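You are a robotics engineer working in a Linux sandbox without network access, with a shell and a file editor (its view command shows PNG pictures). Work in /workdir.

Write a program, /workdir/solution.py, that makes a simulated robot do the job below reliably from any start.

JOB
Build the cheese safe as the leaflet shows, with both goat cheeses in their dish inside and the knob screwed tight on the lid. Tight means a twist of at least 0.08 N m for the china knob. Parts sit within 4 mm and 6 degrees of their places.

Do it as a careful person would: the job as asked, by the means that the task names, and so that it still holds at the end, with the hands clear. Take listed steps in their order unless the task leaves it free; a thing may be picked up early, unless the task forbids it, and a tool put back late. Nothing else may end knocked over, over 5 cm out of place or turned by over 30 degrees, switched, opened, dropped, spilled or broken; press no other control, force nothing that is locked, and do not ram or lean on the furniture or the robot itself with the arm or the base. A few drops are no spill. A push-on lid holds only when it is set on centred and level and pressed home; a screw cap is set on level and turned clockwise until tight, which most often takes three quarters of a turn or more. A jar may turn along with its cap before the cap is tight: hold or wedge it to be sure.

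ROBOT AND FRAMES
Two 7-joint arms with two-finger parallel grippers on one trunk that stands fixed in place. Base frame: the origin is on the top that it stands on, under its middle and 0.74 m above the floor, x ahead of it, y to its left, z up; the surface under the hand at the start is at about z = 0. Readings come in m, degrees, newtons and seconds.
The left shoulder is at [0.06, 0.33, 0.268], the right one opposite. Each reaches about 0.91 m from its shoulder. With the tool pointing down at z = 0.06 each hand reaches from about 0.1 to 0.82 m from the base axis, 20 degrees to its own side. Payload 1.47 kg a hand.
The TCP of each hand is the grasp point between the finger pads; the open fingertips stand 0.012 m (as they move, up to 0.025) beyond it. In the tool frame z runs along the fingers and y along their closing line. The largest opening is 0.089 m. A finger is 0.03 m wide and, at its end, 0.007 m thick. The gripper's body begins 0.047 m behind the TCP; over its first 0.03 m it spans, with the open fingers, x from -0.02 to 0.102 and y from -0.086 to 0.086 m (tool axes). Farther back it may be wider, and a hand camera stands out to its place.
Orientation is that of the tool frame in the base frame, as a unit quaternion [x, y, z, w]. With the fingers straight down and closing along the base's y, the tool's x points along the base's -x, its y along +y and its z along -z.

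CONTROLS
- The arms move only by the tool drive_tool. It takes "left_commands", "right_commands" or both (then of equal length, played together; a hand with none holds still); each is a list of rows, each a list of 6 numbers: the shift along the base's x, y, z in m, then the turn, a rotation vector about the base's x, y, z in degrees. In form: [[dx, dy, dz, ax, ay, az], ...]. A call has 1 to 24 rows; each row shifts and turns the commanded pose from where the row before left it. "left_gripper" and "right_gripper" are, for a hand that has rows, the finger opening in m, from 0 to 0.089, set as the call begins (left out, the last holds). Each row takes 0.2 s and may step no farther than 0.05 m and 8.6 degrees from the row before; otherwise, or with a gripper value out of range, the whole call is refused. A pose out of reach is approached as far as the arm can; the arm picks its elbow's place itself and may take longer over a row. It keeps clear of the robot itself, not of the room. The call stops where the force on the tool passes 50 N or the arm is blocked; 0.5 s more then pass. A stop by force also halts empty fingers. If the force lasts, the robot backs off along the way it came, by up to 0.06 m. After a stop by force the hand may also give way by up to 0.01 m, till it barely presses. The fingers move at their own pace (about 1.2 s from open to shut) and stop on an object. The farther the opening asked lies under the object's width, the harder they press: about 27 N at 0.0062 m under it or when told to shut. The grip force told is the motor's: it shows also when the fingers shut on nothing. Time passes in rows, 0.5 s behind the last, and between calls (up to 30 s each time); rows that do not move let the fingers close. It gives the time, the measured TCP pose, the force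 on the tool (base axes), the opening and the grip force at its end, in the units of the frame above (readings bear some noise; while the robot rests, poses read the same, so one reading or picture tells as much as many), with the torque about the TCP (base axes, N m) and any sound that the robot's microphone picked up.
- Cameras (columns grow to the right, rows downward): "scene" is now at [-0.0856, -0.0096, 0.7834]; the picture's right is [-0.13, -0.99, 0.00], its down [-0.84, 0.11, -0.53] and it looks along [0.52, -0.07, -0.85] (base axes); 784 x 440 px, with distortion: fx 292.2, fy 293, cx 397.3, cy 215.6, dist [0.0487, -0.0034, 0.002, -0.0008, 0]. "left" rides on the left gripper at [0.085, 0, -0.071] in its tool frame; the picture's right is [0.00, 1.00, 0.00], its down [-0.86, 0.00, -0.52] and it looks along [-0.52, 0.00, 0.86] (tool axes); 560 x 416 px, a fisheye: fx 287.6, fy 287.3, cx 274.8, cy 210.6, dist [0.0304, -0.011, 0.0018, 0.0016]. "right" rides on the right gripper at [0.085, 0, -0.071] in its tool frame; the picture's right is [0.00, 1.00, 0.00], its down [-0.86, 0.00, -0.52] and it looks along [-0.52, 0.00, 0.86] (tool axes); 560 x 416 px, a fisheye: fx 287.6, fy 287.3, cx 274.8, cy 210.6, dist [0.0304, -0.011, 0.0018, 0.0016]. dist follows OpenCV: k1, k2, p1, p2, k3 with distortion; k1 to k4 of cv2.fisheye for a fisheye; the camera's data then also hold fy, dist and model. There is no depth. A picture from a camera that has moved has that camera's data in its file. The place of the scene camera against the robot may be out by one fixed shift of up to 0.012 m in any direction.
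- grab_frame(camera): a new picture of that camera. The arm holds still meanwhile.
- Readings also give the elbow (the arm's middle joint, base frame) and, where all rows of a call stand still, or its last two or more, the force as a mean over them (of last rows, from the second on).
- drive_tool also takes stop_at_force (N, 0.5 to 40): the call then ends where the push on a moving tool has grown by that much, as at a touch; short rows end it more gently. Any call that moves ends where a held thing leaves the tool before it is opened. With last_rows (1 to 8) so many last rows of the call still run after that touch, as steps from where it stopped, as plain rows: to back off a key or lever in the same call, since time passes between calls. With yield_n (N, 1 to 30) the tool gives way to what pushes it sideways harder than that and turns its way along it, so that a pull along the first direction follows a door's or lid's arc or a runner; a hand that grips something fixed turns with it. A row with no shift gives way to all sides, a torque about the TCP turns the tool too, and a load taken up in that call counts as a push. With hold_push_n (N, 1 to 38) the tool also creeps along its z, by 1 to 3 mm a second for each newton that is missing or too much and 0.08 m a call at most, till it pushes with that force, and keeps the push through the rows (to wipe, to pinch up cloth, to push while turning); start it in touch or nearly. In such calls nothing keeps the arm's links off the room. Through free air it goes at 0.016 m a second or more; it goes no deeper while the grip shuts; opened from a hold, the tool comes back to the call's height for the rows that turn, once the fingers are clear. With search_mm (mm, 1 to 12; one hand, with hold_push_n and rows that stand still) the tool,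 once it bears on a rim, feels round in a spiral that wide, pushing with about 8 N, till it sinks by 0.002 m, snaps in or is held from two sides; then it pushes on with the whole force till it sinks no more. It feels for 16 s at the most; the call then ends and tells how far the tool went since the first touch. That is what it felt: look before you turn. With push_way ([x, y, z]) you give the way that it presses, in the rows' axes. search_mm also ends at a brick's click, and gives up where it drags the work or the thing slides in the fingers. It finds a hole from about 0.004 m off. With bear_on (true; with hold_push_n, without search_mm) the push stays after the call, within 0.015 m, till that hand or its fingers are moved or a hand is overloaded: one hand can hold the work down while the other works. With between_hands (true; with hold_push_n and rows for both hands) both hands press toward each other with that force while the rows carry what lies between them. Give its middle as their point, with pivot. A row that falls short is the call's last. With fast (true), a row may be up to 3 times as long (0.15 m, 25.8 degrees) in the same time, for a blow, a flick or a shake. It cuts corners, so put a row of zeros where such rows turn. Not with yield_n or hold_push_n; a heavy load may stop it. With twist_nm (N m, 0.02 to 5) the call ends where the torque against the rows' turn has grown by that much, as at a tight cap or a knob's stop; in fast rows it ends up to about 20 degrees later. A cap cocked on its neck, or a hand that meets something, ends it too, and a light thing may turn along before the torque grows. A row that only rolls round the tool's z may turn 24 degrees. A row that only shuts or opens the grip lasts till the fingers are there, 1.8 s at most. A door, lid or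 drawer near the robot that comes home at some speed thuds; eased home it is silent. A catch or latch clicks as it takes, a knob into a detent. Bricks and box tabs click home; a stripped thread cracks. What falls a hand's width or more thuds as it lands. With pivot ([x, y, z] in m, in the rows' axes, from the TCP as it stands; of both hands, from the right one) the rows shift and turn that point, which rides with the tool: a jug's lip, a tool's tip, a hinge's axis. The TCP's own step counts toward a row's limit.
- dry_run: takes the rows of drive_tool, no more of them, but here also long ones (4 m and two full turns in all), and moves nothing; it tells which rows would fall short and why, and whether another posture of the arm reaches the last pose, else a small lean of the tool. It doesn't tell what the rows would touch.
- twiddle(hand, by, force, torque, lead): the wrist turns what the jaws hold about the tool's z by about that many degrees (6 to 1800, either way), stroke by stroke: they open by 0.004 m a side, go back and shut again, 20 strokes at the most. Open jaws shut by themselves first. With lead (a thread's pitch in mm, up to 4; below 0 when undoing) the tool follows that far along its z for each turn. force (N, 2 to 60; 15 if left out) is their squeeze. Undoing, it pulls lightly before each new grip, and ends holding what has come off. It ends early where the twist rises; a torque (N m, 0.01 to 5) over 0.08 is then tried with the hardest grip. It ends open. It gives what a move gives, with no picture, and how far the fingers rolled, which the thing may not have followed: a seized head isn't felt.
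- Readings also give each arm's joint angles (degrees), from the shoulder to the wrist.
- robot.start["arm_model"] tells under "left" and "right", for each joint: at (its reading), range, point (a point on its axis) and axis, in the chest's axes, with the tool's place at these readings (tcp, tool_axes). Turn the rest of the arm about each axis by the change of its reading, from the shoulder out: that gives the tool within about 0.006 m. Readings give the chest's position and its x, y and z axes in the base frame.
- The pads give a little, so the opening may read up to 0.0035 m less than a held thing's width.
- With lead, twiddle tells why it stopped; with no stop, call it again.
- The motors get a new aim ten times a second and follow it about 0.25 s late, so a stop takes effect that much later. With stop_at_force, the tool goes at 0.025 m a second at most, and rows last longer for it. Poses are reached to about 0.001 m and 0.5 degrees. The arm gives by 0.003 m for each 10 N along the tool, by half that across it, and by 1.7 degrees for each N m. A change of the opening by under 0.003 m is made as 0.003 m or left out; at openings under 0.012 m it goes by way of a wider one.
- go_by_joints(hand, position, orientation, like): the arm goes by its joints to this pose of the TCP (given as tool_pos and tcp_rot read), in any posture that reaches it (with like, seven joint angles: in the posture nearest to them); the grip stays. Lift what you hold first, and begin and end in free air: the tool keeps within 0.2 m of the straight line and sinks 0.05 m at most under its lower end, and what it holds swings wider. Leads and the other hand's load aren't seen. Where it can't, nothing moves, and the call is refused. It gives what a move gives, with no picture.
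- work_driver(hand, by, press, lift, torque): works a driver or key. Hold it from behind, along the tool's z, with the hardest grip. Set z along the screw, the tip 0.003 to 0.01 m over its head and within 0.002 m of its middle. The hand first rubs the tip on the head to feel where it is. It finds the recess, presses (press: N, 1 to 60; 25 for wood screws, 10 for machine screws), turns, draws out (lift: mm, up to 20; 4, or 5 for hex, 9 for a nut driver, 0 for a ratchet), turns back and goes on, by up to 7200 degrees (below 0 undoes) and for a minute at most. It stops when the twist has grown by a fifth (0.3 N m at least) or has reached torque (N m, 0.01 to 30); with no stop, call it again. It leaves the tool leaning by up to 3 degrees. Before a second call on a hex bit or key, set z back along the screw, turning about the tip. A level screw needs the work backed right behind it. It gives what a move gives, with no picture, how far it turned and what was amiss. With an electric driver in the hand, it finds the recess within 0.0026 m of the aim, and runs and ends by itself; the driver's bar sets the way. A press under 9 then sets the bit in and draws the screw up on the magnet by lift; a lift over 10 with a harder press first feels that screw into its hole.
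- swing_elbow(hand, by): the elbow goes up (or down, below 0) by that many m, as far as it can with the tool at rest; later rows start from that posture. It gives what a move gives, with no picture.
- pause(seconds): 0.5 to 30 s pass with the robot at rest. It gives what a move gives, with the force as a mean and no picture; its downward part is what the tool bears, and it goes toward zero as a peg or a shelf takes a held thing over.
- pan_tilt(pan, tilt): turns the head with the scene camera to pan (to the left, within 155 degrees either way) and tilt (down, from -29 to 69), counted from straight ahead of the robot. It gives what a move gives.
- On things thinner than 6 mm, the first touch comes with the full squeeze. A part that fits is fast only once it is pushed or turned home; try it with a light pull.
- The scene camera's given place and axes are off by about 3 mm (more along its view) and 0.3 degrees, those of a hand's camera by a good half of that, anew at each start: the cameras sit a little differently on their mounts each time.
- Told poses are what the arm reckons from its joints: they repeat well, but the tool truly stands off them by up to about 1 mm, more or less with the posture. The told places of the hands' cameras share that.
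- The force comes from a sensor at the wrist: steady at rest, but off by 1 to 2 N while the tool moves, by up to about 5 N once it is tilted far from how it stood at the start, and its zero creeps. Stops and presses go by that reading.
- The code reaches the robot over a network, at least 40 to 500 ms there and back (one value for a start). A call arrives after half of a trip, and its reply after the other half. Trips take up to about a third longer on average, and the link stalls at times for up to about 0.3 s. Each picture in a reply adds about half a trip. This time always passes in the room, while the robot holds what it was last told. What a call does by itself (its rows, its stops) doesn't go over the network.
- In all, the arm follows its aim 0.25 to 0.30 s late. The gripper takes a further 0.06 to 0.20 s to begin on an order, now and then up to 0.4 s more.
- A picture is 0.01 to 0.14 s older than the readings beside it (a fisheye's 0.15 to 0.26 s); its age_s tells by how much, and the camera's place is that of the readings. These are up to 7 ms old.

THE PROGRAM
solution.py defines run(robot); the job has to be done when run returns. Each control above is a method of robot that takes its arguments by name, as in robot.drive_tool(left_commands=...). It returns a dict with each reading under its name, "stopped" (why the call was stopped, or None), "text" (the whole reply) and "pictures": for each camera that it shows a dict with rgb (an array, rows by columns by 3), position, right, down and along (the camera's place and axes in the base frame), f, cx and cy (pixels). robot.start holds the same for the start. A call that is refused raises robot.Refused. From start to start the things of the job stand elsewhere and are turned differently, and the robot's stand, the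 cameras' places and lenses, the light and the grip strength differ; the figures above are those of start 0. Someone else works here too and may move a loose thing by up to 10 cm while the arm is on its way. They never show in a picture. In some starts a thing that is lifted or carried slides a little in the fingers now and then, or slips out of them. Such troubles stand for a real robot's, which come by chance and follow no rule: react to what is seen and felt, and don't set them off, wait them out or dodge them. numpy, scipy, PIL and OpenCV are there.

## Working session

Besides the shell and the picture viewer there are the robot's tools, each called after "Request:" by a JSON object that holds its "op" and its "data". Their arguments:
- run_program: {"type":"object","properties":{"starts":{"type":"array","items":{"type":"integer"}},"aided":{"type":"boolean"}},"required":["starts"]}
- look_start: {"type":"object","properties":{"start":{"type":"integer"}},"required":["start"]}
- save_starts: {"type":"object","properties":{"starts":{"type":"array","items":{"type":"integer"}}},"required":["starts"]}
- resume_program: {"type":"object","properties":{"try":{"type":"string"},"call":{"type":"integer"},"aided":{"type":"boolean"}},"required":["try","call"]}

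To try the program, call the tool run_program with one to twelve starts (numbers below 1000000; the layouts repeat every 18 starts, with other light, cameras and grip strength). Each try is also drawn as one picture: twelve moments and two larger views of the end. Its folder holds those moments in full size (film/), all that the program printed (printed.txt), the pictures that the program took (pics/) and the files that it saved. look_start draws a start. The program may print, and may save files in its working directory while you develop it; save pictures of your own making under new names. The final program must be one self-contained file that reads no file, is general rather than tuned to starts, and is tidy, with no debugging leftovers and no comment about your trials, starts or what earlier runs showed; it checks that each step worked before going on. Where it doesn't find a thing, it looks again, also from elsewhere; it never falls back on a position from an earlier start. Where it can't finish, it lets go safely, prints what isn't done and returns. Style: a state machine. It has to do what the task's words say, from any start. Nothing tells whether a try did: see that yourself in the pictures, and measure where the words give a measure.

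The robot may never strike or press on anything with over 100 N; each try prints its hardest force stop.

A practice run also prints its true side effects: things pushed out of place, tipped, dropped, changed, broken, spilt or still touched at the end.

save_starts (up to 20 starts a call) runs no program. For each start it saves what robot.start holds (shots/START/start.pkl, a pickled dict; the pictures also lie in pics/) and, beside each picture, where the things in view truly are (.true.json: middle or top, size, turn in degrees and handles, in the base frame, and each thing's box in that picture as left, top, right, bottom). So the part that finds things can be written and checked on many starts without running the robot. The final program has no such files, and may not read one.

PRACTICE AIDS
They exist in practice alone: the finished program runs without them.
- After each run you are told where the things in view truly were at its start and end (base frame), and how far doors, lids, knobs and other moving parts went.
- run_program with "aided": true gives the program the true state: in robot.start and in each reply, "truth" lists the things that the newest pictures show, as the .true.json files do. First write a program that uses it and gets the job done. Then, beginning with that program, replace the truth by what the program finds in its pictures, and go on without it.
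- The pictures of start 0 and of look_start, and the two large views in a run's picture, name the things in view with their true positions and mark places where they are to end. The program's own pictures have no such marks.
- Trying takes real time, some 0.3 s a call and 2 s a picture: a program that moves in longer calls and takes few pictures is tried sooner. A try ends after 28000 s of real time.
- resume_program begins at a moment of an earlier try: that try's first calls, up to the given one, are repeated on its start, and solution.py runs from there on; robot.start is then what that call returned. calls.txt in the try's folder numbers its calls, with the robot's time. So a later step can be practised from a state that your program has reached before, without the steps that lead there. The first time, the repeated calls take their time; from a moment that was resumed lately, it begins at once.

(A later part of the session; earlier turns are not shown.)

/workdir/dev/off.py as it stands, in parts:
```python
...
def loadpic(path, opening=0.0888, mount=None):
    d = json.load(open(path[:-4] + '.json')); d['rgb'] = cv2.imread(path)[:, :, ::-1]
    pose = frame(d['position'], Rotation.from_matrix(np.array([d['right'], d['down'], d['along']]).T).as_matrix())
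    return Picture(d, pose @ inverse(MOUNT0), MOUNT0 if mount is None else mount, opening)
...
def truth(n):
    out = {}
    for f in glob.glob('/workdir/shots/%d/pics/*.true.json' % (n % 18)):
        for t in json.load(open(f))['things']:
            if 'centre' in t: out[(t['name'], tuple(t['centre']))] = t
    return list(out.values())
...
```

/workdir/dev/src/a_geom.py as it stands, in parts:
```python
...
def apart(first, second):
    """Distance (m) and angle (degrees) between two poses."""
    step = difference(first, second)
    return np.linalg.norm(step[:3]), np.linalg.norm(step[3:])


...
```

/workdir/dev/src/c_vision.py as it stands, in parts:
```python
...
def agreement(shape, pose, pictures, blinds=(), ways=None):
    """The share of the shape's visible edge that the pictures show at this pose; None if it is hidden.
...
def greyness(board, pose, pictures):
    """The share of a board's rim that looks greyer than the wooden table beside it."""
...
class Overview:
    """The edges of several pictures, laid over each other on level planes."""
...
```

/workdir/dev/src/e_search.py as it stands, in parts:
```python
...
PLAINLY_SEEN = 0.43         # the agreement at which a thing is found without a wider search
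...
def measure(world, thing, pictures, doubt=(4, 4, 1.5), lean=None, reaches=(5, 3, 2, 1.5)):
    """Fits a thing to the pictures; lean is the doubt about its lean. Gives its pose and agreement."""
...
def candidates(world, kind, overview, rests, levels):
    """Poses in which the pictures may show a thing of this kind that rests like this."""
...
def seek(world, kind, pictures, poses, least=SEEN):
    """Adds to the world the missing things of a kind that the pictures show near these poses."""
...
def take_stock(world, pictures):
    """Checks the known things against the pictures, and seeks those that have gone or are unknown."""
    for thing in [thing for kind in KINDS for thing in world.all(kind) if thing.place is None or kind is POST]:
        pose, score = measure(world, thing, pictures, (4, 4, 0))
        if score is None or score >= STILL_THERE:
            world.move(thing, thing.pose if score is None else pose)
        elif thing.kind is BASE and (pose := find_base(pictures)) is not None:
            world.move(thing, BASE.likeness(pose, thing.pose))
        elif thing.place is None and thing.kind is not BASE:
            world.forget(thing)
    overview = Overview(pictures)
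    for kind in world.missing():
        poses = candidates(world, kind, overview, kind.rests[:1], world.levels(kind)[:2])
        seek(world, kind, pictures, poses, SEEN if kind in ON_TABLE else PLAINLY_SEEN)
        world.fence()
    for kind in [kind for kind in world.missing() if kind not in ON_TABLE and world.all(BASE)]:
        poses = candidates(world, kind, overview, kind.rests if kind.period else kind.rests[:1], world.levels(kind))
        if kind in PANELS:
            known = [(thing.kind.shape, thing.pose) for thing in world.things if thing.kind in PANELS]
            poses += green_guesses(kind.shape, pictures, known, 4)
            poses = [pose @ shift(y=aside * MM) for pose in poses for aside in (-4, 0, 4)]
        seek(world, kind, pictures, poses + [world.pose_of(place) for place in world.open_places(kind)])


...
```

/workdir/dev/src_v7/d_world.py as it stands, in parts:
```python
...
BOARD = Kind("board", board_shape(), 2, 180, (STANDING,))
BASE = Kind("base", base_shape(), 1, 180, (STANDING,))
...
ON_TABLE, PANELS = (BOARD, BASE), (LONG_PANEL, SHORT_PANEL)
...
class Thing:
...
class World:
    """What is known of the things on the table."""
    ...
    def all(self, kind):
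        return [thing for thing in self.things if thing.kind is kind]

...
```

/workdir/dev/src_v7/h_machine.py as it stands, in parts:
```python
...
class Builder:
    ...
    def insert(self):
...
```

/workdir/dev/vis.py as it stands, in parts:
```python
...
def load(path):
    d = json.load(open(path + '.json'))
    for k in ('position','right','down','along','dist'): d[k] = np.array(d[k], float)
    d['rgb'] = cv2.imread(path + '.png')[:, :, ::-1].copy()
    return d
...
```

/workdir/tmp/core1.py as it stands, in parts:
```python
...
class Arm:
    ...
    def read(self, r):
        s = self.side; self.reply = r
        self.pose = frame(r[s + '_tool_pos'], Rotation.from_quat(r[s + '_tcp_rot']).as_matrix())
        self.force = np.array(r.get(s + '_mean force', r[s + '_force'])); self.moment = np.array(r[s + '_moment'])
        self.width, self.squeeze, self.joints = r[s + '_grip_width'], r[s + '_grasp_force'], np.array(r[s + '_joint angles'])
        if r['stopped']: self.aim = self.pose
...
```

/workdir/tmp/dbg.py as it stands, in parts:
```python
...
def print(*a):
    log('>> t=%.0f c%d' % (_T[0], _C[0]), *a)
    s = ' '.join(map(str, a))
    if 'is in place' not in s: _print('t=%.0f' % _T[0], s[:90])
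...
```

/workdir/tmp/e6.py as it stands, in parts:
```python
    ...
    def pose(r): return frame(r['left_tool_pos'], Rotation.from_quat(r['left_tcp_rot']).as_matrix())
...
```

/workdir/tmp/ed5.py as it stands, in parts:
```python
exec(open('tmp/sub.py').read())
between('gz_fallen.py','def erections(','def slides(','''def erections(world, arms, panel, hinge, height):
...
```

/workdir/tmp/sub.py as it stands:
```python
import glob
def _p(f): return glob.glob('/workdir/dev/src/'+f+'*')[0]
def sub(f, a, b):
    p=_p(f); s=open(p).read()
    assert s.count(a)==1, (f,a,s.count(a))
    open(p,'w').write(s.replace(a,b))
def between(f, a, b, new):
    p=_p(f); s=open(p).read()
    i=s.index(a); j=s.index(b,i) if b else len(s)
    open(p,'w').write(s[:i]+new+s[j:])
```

```bash
cd /workdir && cat > tmp/t7.py <<'E'
# board margins of the first survey
import sys
exec(open('dev/off.py').read()); sys.path.insert(0,'tmp'); from nth import nth
def quick_survey(d):
    S=pickle.load(open(d+'/states.pkl','rb')); M={v[0]:v[1] for k,v in sorted(S.items())}
    return [loadpic(nth(d,k),mount=M[S[k][0]]) for k in [*range(1,7),*range(10,16)]]
if __name__=='__main__':
  part=int(sys.argv[1]); ds=sorted(sum((glob.glob('runs/%s_*'%r) for r in sys.argv[2].split(',')),[]))
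  for d in ds[part::2]:
    t=time.time(); n=int(d.split('start')[1]); pics=quick_survey(d); w=World()
    poses=candidates(w,BOARD,Overview(pics),BOARD.rests,[0]); L=[measure(w,Thing(BOARD,p),pics)[0] for p in poses]
    L=[(agreement(BOARD.shape,q,pics) or 0,greyness(BOARD.shape,q,pics),q) for q in L]; seek(w,BOARD,pics,poses); out=''
    for b in w.all(BOARD):
        a,g,_=min(L,key=lambda e:apart(e[2],b.pose)[0]); riv=max([(x+y,x,y,apart(q,b.pose)[0]) for x,y,q in L if .008<apart(q,b.pose)[0]<.2]+[(0,0,0,0)])
        out+=' %s %d+%d rival %d+%d @%d |'%((b.pose[:2,3]*1000).round().astype(int),a*100,g*100,riv[1]*100,riv[2]*100,riv[3]*1000)
    far=max([(x+y,x,y) for x,y,q in L if all(apart(q,b.pose)[0]>.2 for b in w.all(BOARD))]+[(0,0,0)])
    print(n,out,'other %d+%d'%(far[1]*100,far[2]*100),'%.0fs'%(time.time()-t),flush=True)
E
export OMP_NUM_THREADS=1; (timeout 570 python tmp/t7.py 0 043,041,038,026 > tmp/o0.txt 2>&1 & timeout 570 python tmp/t7.py 1 043,041,038,026 > tmp/o1.txt 2>&1; wait); cat tmp/o0.txt tmp/o1.txt
```

```text
61  [339 250] 61+88 rival 34+71 @33 | [ 333 -304] 45+77 rival 31+45 @38 | other 26+8 4s
63  [288 200] 56+88 rival 28+52 @29 | [ 291 -361] 42+73 rival 37+44 @34 | other 16+15 4s
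65  [390 300] 64+87 rival 33+64 @37 | [ 390 -260] 50+71 rival 36+49 @35 | other 39+15 4s
67  [389 250] 59+87 rival 34+53 @35 | [ 390 -310] 56+81 rival 38+57 @26 | other 0+0 4s
69  [341 253] 47+89 rival 35+71 @33 | [ 337 -306] 49+74 rival 32+47 @35 | other 17+8 4s
71  [390 199] 68+87 rival 37+65 @35 | [ 389 -361] 59+79 rival 40+46 @27 | other 0+0 4s
73  [343 249] 59+87 rival 24+52 @12 | [ 341 -309] 51+77 rival 43+47 @33 | other 0+0 4s
82  [ 381 -361] 49+80 rival 39+58 @36 | [388 199] 37+87 rival 26+60 @52 | other 0+0 4s
100  [390 200] 64+88 rival 43+66 @35 | [ 381 -360] 63+81 rival 27+61 @67 | other 0+0 4s
87  [341 253] 64+89 rival 42+72 @34 | [ 338 -305] 51+76 rival 33+48 @35 | other 18+8 4s
92  [390 301] 67+87 rival 43+67 @35 | [ 390 -259] 53+81 rival 36+52 @35 | other 0+0 4s
97  [340 250] 69+87 rival 44+71 @35 | [ 333 -304] 55+77 rival 26+52 @16 | other 27+8 4s
103  [390 250] 62+86 rival 31+66 @37 | [ 390 -309] 53+81 rival 37+57 @26 | other 0+0 4s
105  [341 255] 60+89 rival 43+72 @34 | [ 337 -305] 51+76 rival 31+49 @35 | other 17+8 4s
108  [390 149] 66+87 rival 29+65 @36 | [ 380 -397] 42+74 rival 21+50 @13 | other 0+0 4s
111  [390 349] 66+87 rival 51+56 @35 | [ 392 -241] 59+82 rival 46+51 @31 | other 47+10 4s
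62  [390 300] 62+87 rival 27+55 @15 | [ 393 -258] 58+80 rival 36+48 @35 | other 27+11 4s
64  [390 200] 66+87 rival 29+56 @14 | [ 382 -360] 61+81 rival 30+63 @67 | other 0+0 4s
66  [346 246] 66+88 rival 34+57 @35 | [ 339 -300] 54+76 rival 43+50 @23 | other 0+0 4s
68  [338 299] 58+89 rival 34+72 @33 | [ 339 -260] 44+73 rival 42+48 @31 | other 38+11 4s
70  [346 204] 57+87 rival 33+69 @33 | [ 352 -354] 49+77 rival 41+49 @21 | other 0+0 4s
72  [390 149] 62+86 rival 37+65 @35 | [ 381 -397] 50+73 rival 24+54 @11 | other 0+0 4s
74  [388 300] 52+86 rival 33+48 @14 | [ 390 -260] 43+81 rival 30+61 @11 | other 23+11 4s
84  [346 246] 62+89 rival 33+60 @34 | [ 340 -301] 51+76 rival 43+50 @24 | other 30+10 4s
102  [346 246] 61+88 rival 38+71 @34 | [ 339 -301] 53+76 rival 45+49 @23 | other 0+0 4s
89  [390 200] 61+89 rival 40+66 @35 | [ 389 -360] 46+79 rival 35+46 @29 | other 0+0 4s
94  [288 201] 53+88 rival 35+61 @35 | [ 291 -360] 43+74 rival 42+46 @29 | other 22+29 4s
99  [288 200] 53+88 rival 23+59 @44 | [ 290 -360] 46+74 rival 42+44 @34 | other 21+27 4s
104  [340 300] 69+89 rival 27+56 @10 | [ 340 -260] 48+73 rival 46+48 @30 | other 49+13 4s
106  [344 204] 54+89 rival 28+59 @33 | [ 351 -354] 48+77 rival 44+48 @21 | other 0+0 4s
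109  [342 248] 47+88 rival 35+71 @33 | [ 339 -311] 43+76 rival 40+47 @34 | other 0+0 4s
113  [388 307] 70+86 rival 41+67 @36 | [ 390 -260] 53+76 rival 42+43 @26 | other 36+11 4s
```

```bash
cd /workdir && python - <<'E'
exec(open('tmp/sub.py').read())
sub('e_','''SEEN if kind in ON_TABLE else PLAINLY_SEEN)''','''SEEN if kind is BASE else PLAINLY_SEEN)''')
E
awk '/DROP knob/{n++} n>=1' runs/043_start108/log.txt | grep -v unreachable | cut -c1-230 | tail -62
```

```text
   load #171 0.78 [0.1 0.  0.  0.  0.1 0. ] w 29.1 F 16.0
   feel r0 touch [-0.2 -0.2 -2.   0.2  0.1 -0.1] tool [-1.8 -0.2] F [-1.5  1.1  3. ] lim 1.1 t 2026.0
   see knob #172 0.74 0.74 [-0.4  1.6 -0.1 -0.  -0.   0. ] tilt 0.0
>> t=2032 c1092 The knob is set down.
JOB t=2032 c1094 right knob [ 319.6 -608.4   15.4] tilt 0  way 1 open 48 pen 0.0 pick [380.7 -47.   38.6 167.    0.    0. ] -> place 12 [ 348.9 -125.2  136.8] tilt 0 put [354.1  35.3 175.5 167.4   0.    0. ]
   see knob #173 0.66 0.66 [-0.   0.  -0.1  0.   0.   0. ] tilt 0.0
   see knob #174 0.57 0.57 [ 0.2  0.4 -0.2  0.   0.  -0. ] tilt 0.0
   see knob #175 0.54 0.54 [-0.2  0.5 -0.1  0.  -0.  -0. ] tilt 0.0
   grip 24.0 -> w 29.6 F 16.6
   load #176 0.73 [ 0.8  0.3  1.1 -0.   0.7  0. ] w 29.6 F 15.9
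   load #177 0.72 [-0.3 -0.1  0.8 -0.   0.2  0. ] w 29.6 F 16.4
   load #178 0.74 [-0.   0.   0.1  0.   0.3 -0. ] w 29.6 F 16.2
   see lid #178 0.07 0.23 [ 0.1 -0.8  0.1 -0.  -0.   4.7] tilt 0.0
   feel r0 free [ 0.1 -0.2 -6.4 -0.1 -0.1  0.1] tool [-0.1 -0. ] F [-0.9  0.4 -0.4] lim 1.0 t 2095.4
   twiddle ['time: 2146.7', 'fingers rolled: 720.0', 'strokes: 6'] [ 350.  -124.5  171.6]
   twiddle ['time: 2191.2', 'fingers rolled: 720.0', 'strokes: 5'] [ 351.7 -123.   175.2]
   twiddle ['time: 2244.0', 'fingers rolled: 720.0', 'strokes: 5'] [ 350.3 -124.7  173.4]
   twiddle ['time: 2296.9', 'fingers rolled: 720.0', 'strokes: 5'] [ 352.1 -125.3  170.3]
   twiddle ['time: 2349.8', 'fingers rolled: 720.0', 'strokes: 5'] [ 350.7 -124.   169.6]
   twiddle ['time: 2402.8', 'fingers rolled: 720.0', 'strokes: 5'] [ 351.6 -125.5  170. ]
   see lid #179 0.17 0.40 [ 4.9 -0.5 -0.3 -0.  -0.  -0.1] tilt 0.0
   knob sunk 7.0 lid vs base [ 5.9 -1.5 -1.   0.  -0.   4.4]
>> t=2410 c1146 RELEASE: the knob is not screwed home
   unwind right [356.2  35.3 330.  349.7   0.1  -0. ]
SURVEY t=2520 c1207 #191 board [389 149   5] t0 s68; board [ 380 -397    5] t0 s42; base [ 351 -124   13] t0 s49 placed [0, 1, 2, 3, 4, 5, 6, 7, 8, 9, 10, 11, 12] []
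JOB t=2546 c1216 right knob [ 356.5 -126.   145.2] tilt 0  way 1 open 48 pen 0.0 pick [359.9  34.5 168.3 172.8   0.    0. ] -> place 12 [ 356.5 -126.   129.7] tilt 0 put [359.9  34.5 168.3 172.8   0.    0. ]
   see knob #192 0.21 0.84 [-2.4  2.6 -0.1 -0.   0.  -0. ] tilt 0.0
   see knob #193 0.64 0.64 [-0.  -0.1 -0.1 -0.  -0.  -0. ] tilt 0.0
   see knob #194 0.56 0.56 [-0.7 -0.3 -0.1  0.  -0.  -0. ] tilt 0.0
   grip 24.0 -> w 29.6 F 16.6
   twiddle ['time: 2618.3', 'fingers rolled: 720.0', 'strokes: 5'] [ 353.7 -123.3  168. ]
   twiddle ['time: 2671.8', 'fingers rolled: 720.0', 'strokes: 5'] [ 352.4 -125.   166.3]
   twiddle ['time: 2725.8', 'fingers rolled: 720.0', 'strokes: 5'] [ 372.1 -133.3  170. ]
   twiddle ['time: 2780.9', 'fingers rolled: 720.0', 'strokes: 5'] [ 361.1 -123.8  167.4]
   twiddle ['time: 2834.8', 'fingers rolled: 720.0', 'strokes: 5'] [ 370.2 -133.   167.1]
   twiddle ['time: 2896.9', 'fingers rolled: 720.0', 'strokes: 5'] [ 368.3 -131.9  170.4]
   see lid #195 0.25 0.77 [-4.5  4.1  0.2  0.   0.   3.4] tilt 0.0
   knob sunk 3.4 lid vs base [13.2 -3.4 -0.9  0.  -0.   7.9]
>> t=2904 c1245 RELEASE: the knob is not screwed home
   grip 48.1 -> w 48.1 F 0.0
   unwind right [366.3  33.1 330.  346.7   0.1  -0.1]
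SURVEY t=3014 c1306 #207 board [389 149   5] t0 s68; board [ 380 -397    5] t0 s42; base [ 351 -124   13] t0 s49 placed [0, 1, 2, 3, 4, 5, 6, 7, 8, 9, 10, 11, 12] []
JOB t=3041 c1315 right knob [ 363.8 -127.8  148.9] tilt 0  way 1 open 48 pen 0.0 pick [364.9  33.6 172.1 177.1  -0.    0. ] -> place 12 [ 363.8 -127.8  133.4] tilt 0 put [364.9  33.6 172.1 177.1  -0.    0. ]
   see knob #208 0.08 0.09 [0. 0. 0. 0. 0. 0.] tilt 0.0
>> t=3055 c1320 APPROACH: the knob is not where it was
   grip 48.1 -> w 48.1 F 0.0
SURVEY t=3152 c1379 #220 board [389 150   5] t0 s68; board [ 380 -397    5] t0 s42; base [ 351 -124   13] t0 s49; knob [ 357 -138  145] t0 s46 placed [0, 1, 2, 3, 4, 5, 6, 7, 8, 9, 10, 11] []
JOB t=3204 c1388 right knob [ 357.2 -138.5  145. ] tilt 0  way 1 open 48 pen 0.0 pick [353.6  32.8 168.2 177.2   0.    0. ] -> place 12 [ 363.8 -127.8  136.8] tilt 0 put [364.9  33.6 175.5 177.1  -0.    0. ]
   see knob #221 0.92 0.93 [-0. -0. -0.  0.  0.  0.] tilt 0.0
   see knob #222 0.71 0.71 [-0.6 -0.5  0.   0.   0.  -0. ] tilt 0.0
   see knob #223 0.63 0.63 [-0.1 -0.1 -0.  -0.  -0.  -0. ] tilt 0.0
   grip 24.0 -> w 29.6 F 17.0
   load #224 0.73 [ 0.3  0.3  0.2 -0.   0.7 -0. ] w 29.6 F 16.5
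   load #225 0.76 [ 0.   0.   0.  -0.   0.3 -0. ] w 29.6 F 16.4
   load #226 0.77 [ 0.  -0.1  0.1  0.   0.4 -0. ] w 29.6 F 16.3
   see lid #226 0.66 0.37 [-0.3 -1.   0.4  0.   0.   0. ] tilt 0.0
   feel r0 touch [ 0.3 -0.8 -2.3  0.1 -0.1  0.1] tool [-0.1  0.9] F [ 0.  -1.8  2.4] lim 0.9 t 3264.0
   twiddle ['time: 3305.6', 'fingers rolled: 720.0', 'strokes: 5'] [ 365.2 -129.7  172.8]
   twiddle ['time: 3358.5', 'fingers rolled: 720.0', 'strokes: 5'] [ 363.1 -130.3  173.3]
   ! 3419.4 the twist at the wrist rose to the torque asked for [] [ 361.9 -130.9  171. ]
   twiddle ['time: 3419.4', 'fingers rolled: 673.0', 'strokes: 6', 'stopped: the twist at the wrist rose to the torque asked for'] [ 361.9 -130.9  171. ]
>> t=3419 c1428 TIME CAP
```

```bash
cd /workdir && cat > tmp/l7.py <<'E'
import pickle,sys
for d in sys.argv[2:]:
    T=pickle.load(open('runs/%s/truth.pkl'%d,'rb')); last=None; print(d)
    for k,v in sorted(T.items()):
        for t in v:
            if t['name']==sys.argv[1] and 'centre' in t:
                c=(t['centre'],t['yaw'],t['tilt'])
                if last is None or max(abs(a-b) for a,b in zip(c[0],last[0]))>.0015: print('  look',k,c); last=c
E
python tmp/l7.py "cheese safe base" 043_start105 043_start108 043_start106 043_start113 043_start103; awk '/JOB.*knob/{n++} n>=1' runs/043_start108/log.txt | grep -v unreachable | cut -c1-230 | head -44
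```

```text
043_start105
  look 1 ([0.348, -0.034, 0.013], -175.0, 0)
  look 178 ([0.364, -0.039, 0.013], -169.0, 0)
043_start108
  look 1 ([0.351, -0.125, 0.013], -97.0, 0)
  look 147 ([0.366, -0.127, 0.013], -93.0, 0)
  look 195 ([0.366, -0.129, 0.013], -93.0, 0)
043_start106
  look 1 ([0.318, -0.066, 0.013], -91.0, 0)
043_start113
  look 1 ([0.363, 0.03, 0.013], -89.0, 0)
043_start103
  look 1 ([0.36, 0.017, 0.013], -179.0, 0)
JOB t=1612 c858 right knob [ 226.9 -324.8   25.5] tilt 0  way 1 open 48 pen 0.0 pick [171.3   1.7  48.1 178.3   0.  -15. ] -> place None [ 170. -160.    0.] tilt 0 put [206.8  57.2  38.1 182.8   0.  -15. ]
   see knob #136 0.62 0.62 [-0.1  0.  -0.1  0.   0.   0. ] tilt 0.0
   see knob #137 0.53 0.53 [-0.8 -0.5 -0.2 -0.  -0.  -0. ] tilt 0.0
   see knob #138 0.60 0.60 [-0.9  0.4  0.   0.  -0.  -0. ] tilt 0.0
   grip 24.0 -> w 29.6 F 16.1
   load #139 0.69 [ 0.8  0.5  0.2 -0.   0.6  0. ] w 29.6 F 16.2
   load #140 0.74 [ 0.1 -0.1  0.1  0.   0.2 -0. ] w 29.6 F 16.4
   load #141 0.62 [ 0.5 -0.2 -0.8  0.   0.3 -0. ] w 29.6 F 16.1
   feel r0 touch [ 0.5 -0.2  0.5 -0.1 -0.1  0.1] tool [0.3 0.2] F [-0.7  0.6  1.1] lim 0.9 t 1666.7
   see knob #142 0.83 0.83 [-0.1  0.6 -0.1  0.  -0.  -0. ] tilt 0.0
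>> t=1673 c889 The knob is set down.
JOB t=1673 c891 right knob [ 169.9 -159.4   15.4] tilt 0  way 1 open 48 pen 0.0 pick [202.9  57.2  38.6 182.8   0.    0. ] -> place 12 [ 348.9 -125.2  136.8] tilt 0 put [354.1  35.3 175.5 167.4   0.    0. ]
   see knob #143 0.70 0.70 [-0.  -0.  -0.1 -0.   0.  -0. ] tilt 0.0
   see knob #144 0.83 0.83 [-0.  -0.4 -0.1  0.  -0.  -0. ] tilt 0.0
   see knob #145 0.54 0.54 [-0.2 -0.5 -0.1  0.  -0.   0. ] tilt 0.0
   grip 24.0 -> w 29.6 F 16.0
   load #146 0.62 [-1.6 -0.1  2.5  0.   0.1  0. ] w 29.6 F 17.2
>> t=1704 c905 DROP knob 4 of 15 [ 212. -153.   98.]
>> t=1706 c906 CARRY: practice drop
   grip 49.7 -> w 49.7 F 0.0
SURVEY t=1806 c965 #158 board [389 149   5] t0 s68; board [ 380 -397    5] t0 s42; base [ 351 -124   13] t0 s49; knob [ 175 -193   16] t180 s52 placed [0, 1, 2, 3, 4, 5, 6, 7, 8, 9, 10, 11] []
JOB t=1858 c974 right knob [ 175.1 -193.4   15.5] tilt 180  way 1 open 48 pen 3.0 pick [188.2  52.3  30.4 217.7  -0.  -30. ] -> place None [ 177.8 -596.6   15. ] tilt 90 put [291.8 -66.3  27.3 126.3   0.   60. ]
   see knob #159 0.79 0.79 [-0. -0. -0. -0. -0.  0.] tilt 180.0
   see knob #160 0.58 0.58 [ 0.1 -0.7  0.   0.   0.  -0. ] tilt 180.0
   see knob #161 0.31 0.31 [-0.  -0.8  0.2 -0.  -0.   0. ] tilt 180.0
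   grip 24.0 -> w 29.6 F 16.1
   load #162 0.50 [ 0.4  0.4 -0.8  0.  -0.4 -0. ] w 29.6 F 16.0
   load #163 0.48 [-0.  -0.   0.1 -0.   0.   0. ] w 29.6 F 16.5
   load #164 0.47 [ 0.  -0.3 -0.1  0.  -0.1 -0. ] w 29.6 F 16.1
   feel r0 touch [-0.   1.1  0.1  0.2 -0.1  0.1] tool [-1.  0.] F [-1.   0.3  1.7] lim 1.2 t 1927.7
   see knob #165 0.24 0.53 [ 2.   4.5 -0.   0.  -0.  -0.5] tilt 90.0
>> t=1933 c1006 The knob is set down.
JOB t=1933 c1058 right knob [ 171.9 -605.4   15. ] tilt 90  way 1 open 48 pen 3.0 pick [305.2 -69.8  39.8 129.3   0.  -30. ] -> place None [ 320. -610.    0.] tilt 0 put [364.3 -44.5  28.3 134.5   0.   60. ]
   see knob #166 0.78 0.78 [-0.   0.   0.   0.1 -0.   0. ] tilt 76.8
   see knob #167 0.80 0.80 [ 0.2  0.2 -0.2 -0.3  0.1  0.2] tilt 76.5
   see knob #168 0.63 0.65 [ 0.2  0.1  0.4 -1.   0.6  0.4] tilt 75.3
   grip 24.0 -> w 29.1 F 16.6
   load #169 0.86 [ 0.5  0.2  0.   0.  -0.2  0. ] w 29.6 F 16.4
   load #170 0.81 [ 0.1 -0.   0.1  0.   0.   0. ] w 29.1 F 15.9
   load #171 0.78 [0.1 0.  0.  0.  0.1 0. ] w 29.1 F 16.0
   feel r0 touch [-0.2 -0.2 -2.   0.2  0.1 -0.1] tool [-1.8 -0.2] F [-1.5  1.1  3. ] lim 1.1 t 2026.0
   see knob #172 0.74 0.74 [-0.4  1.6 -0.1 -0.  -0.   0. ] tilt 0.0
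>> t=2032 c1092 The knob is set down.
JOB t=2032 c1094 right knob [ 319.6 -608.4   15.4] tilt 0  way 1 open 48 pen 0.0 pick [380.7 -47.   38.6 167.    0.    0. ] -> place 12 [ 348.9 -125.2  136.8] tilt 0 put [354.1  35.3 175.5 167.4   0.    0. ]
```

```bash
cd /workdir; ls dev dev/src tmp | head -120; wc -l dev/src/*.py
```

```text
dev:
build.sh
drops.py
kin.py
lib0.py
mont.py
off.py
offdrop.py
offplan.py
src
src_v1
src_v2
src_v3
src_v4
src_v5
src_v6
src_v7
vis.py

dev/src:
a_geom.py
b_shapes.py
c_vision.py
d_world.py
e_search.py
f_arm.py
g_plan.py
gz_fallen.py
h_machine.py

tmp:
R.pkl
a.png
a.txt
b.png
c.png
core1.py
d.png
d0.txt
d1.txt
dbg.py
dbg0.py
dr.sh
drop.py
drops0.pkl
drops1.pkl
e1.py
e2.py
e3.py
e4.py
e5.py
e6.py
ed.py
ed1.py
ed2.py
ed3.py
ed4.py
ed5.py
ed6.py
exp.py
f1.py
f2.py
f3.py
f4.py
g1.py
g2.py
g3.py
g4.py
g5.py
g6.py
l1.py
l2.py
l3.py
l4.py
l5.py
l6.py
l7.py
loads.py
m.png
m0.png
m1.png
m12.png
m2.png
m3.png
mem.py
mk.py
mkresume.py
motion.py
mount18.pkl
nth.py
o0.txt
o1.txt
ortho.py
p1.py
p2.py
p3.py
p4.py
probe1.py
probe2.py
probe3.py
real.py
res.py
s1.py
sc.py
sub.py
t.py
t1.py
t2.py
t3.py
t4.py
t4_0.txt
t4_1.txt
t5.py
t50.txt
t51.txt
t6.py
t7.py
t8.py
t9.py
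u1.py
   144 dev/src/a_geom.py
   174 dev/src/b_shapes.py
   320 dev/src/c_vision.py
   222 dev/src/d_world.py
   143 dev/src/e_search.py
   130 dev/src/f_arm.py
   185 dev/src/g_plan.py
   180 dev/src/gz_fallen.py
   537 dev/src/h_machine.py
  2035 total
```

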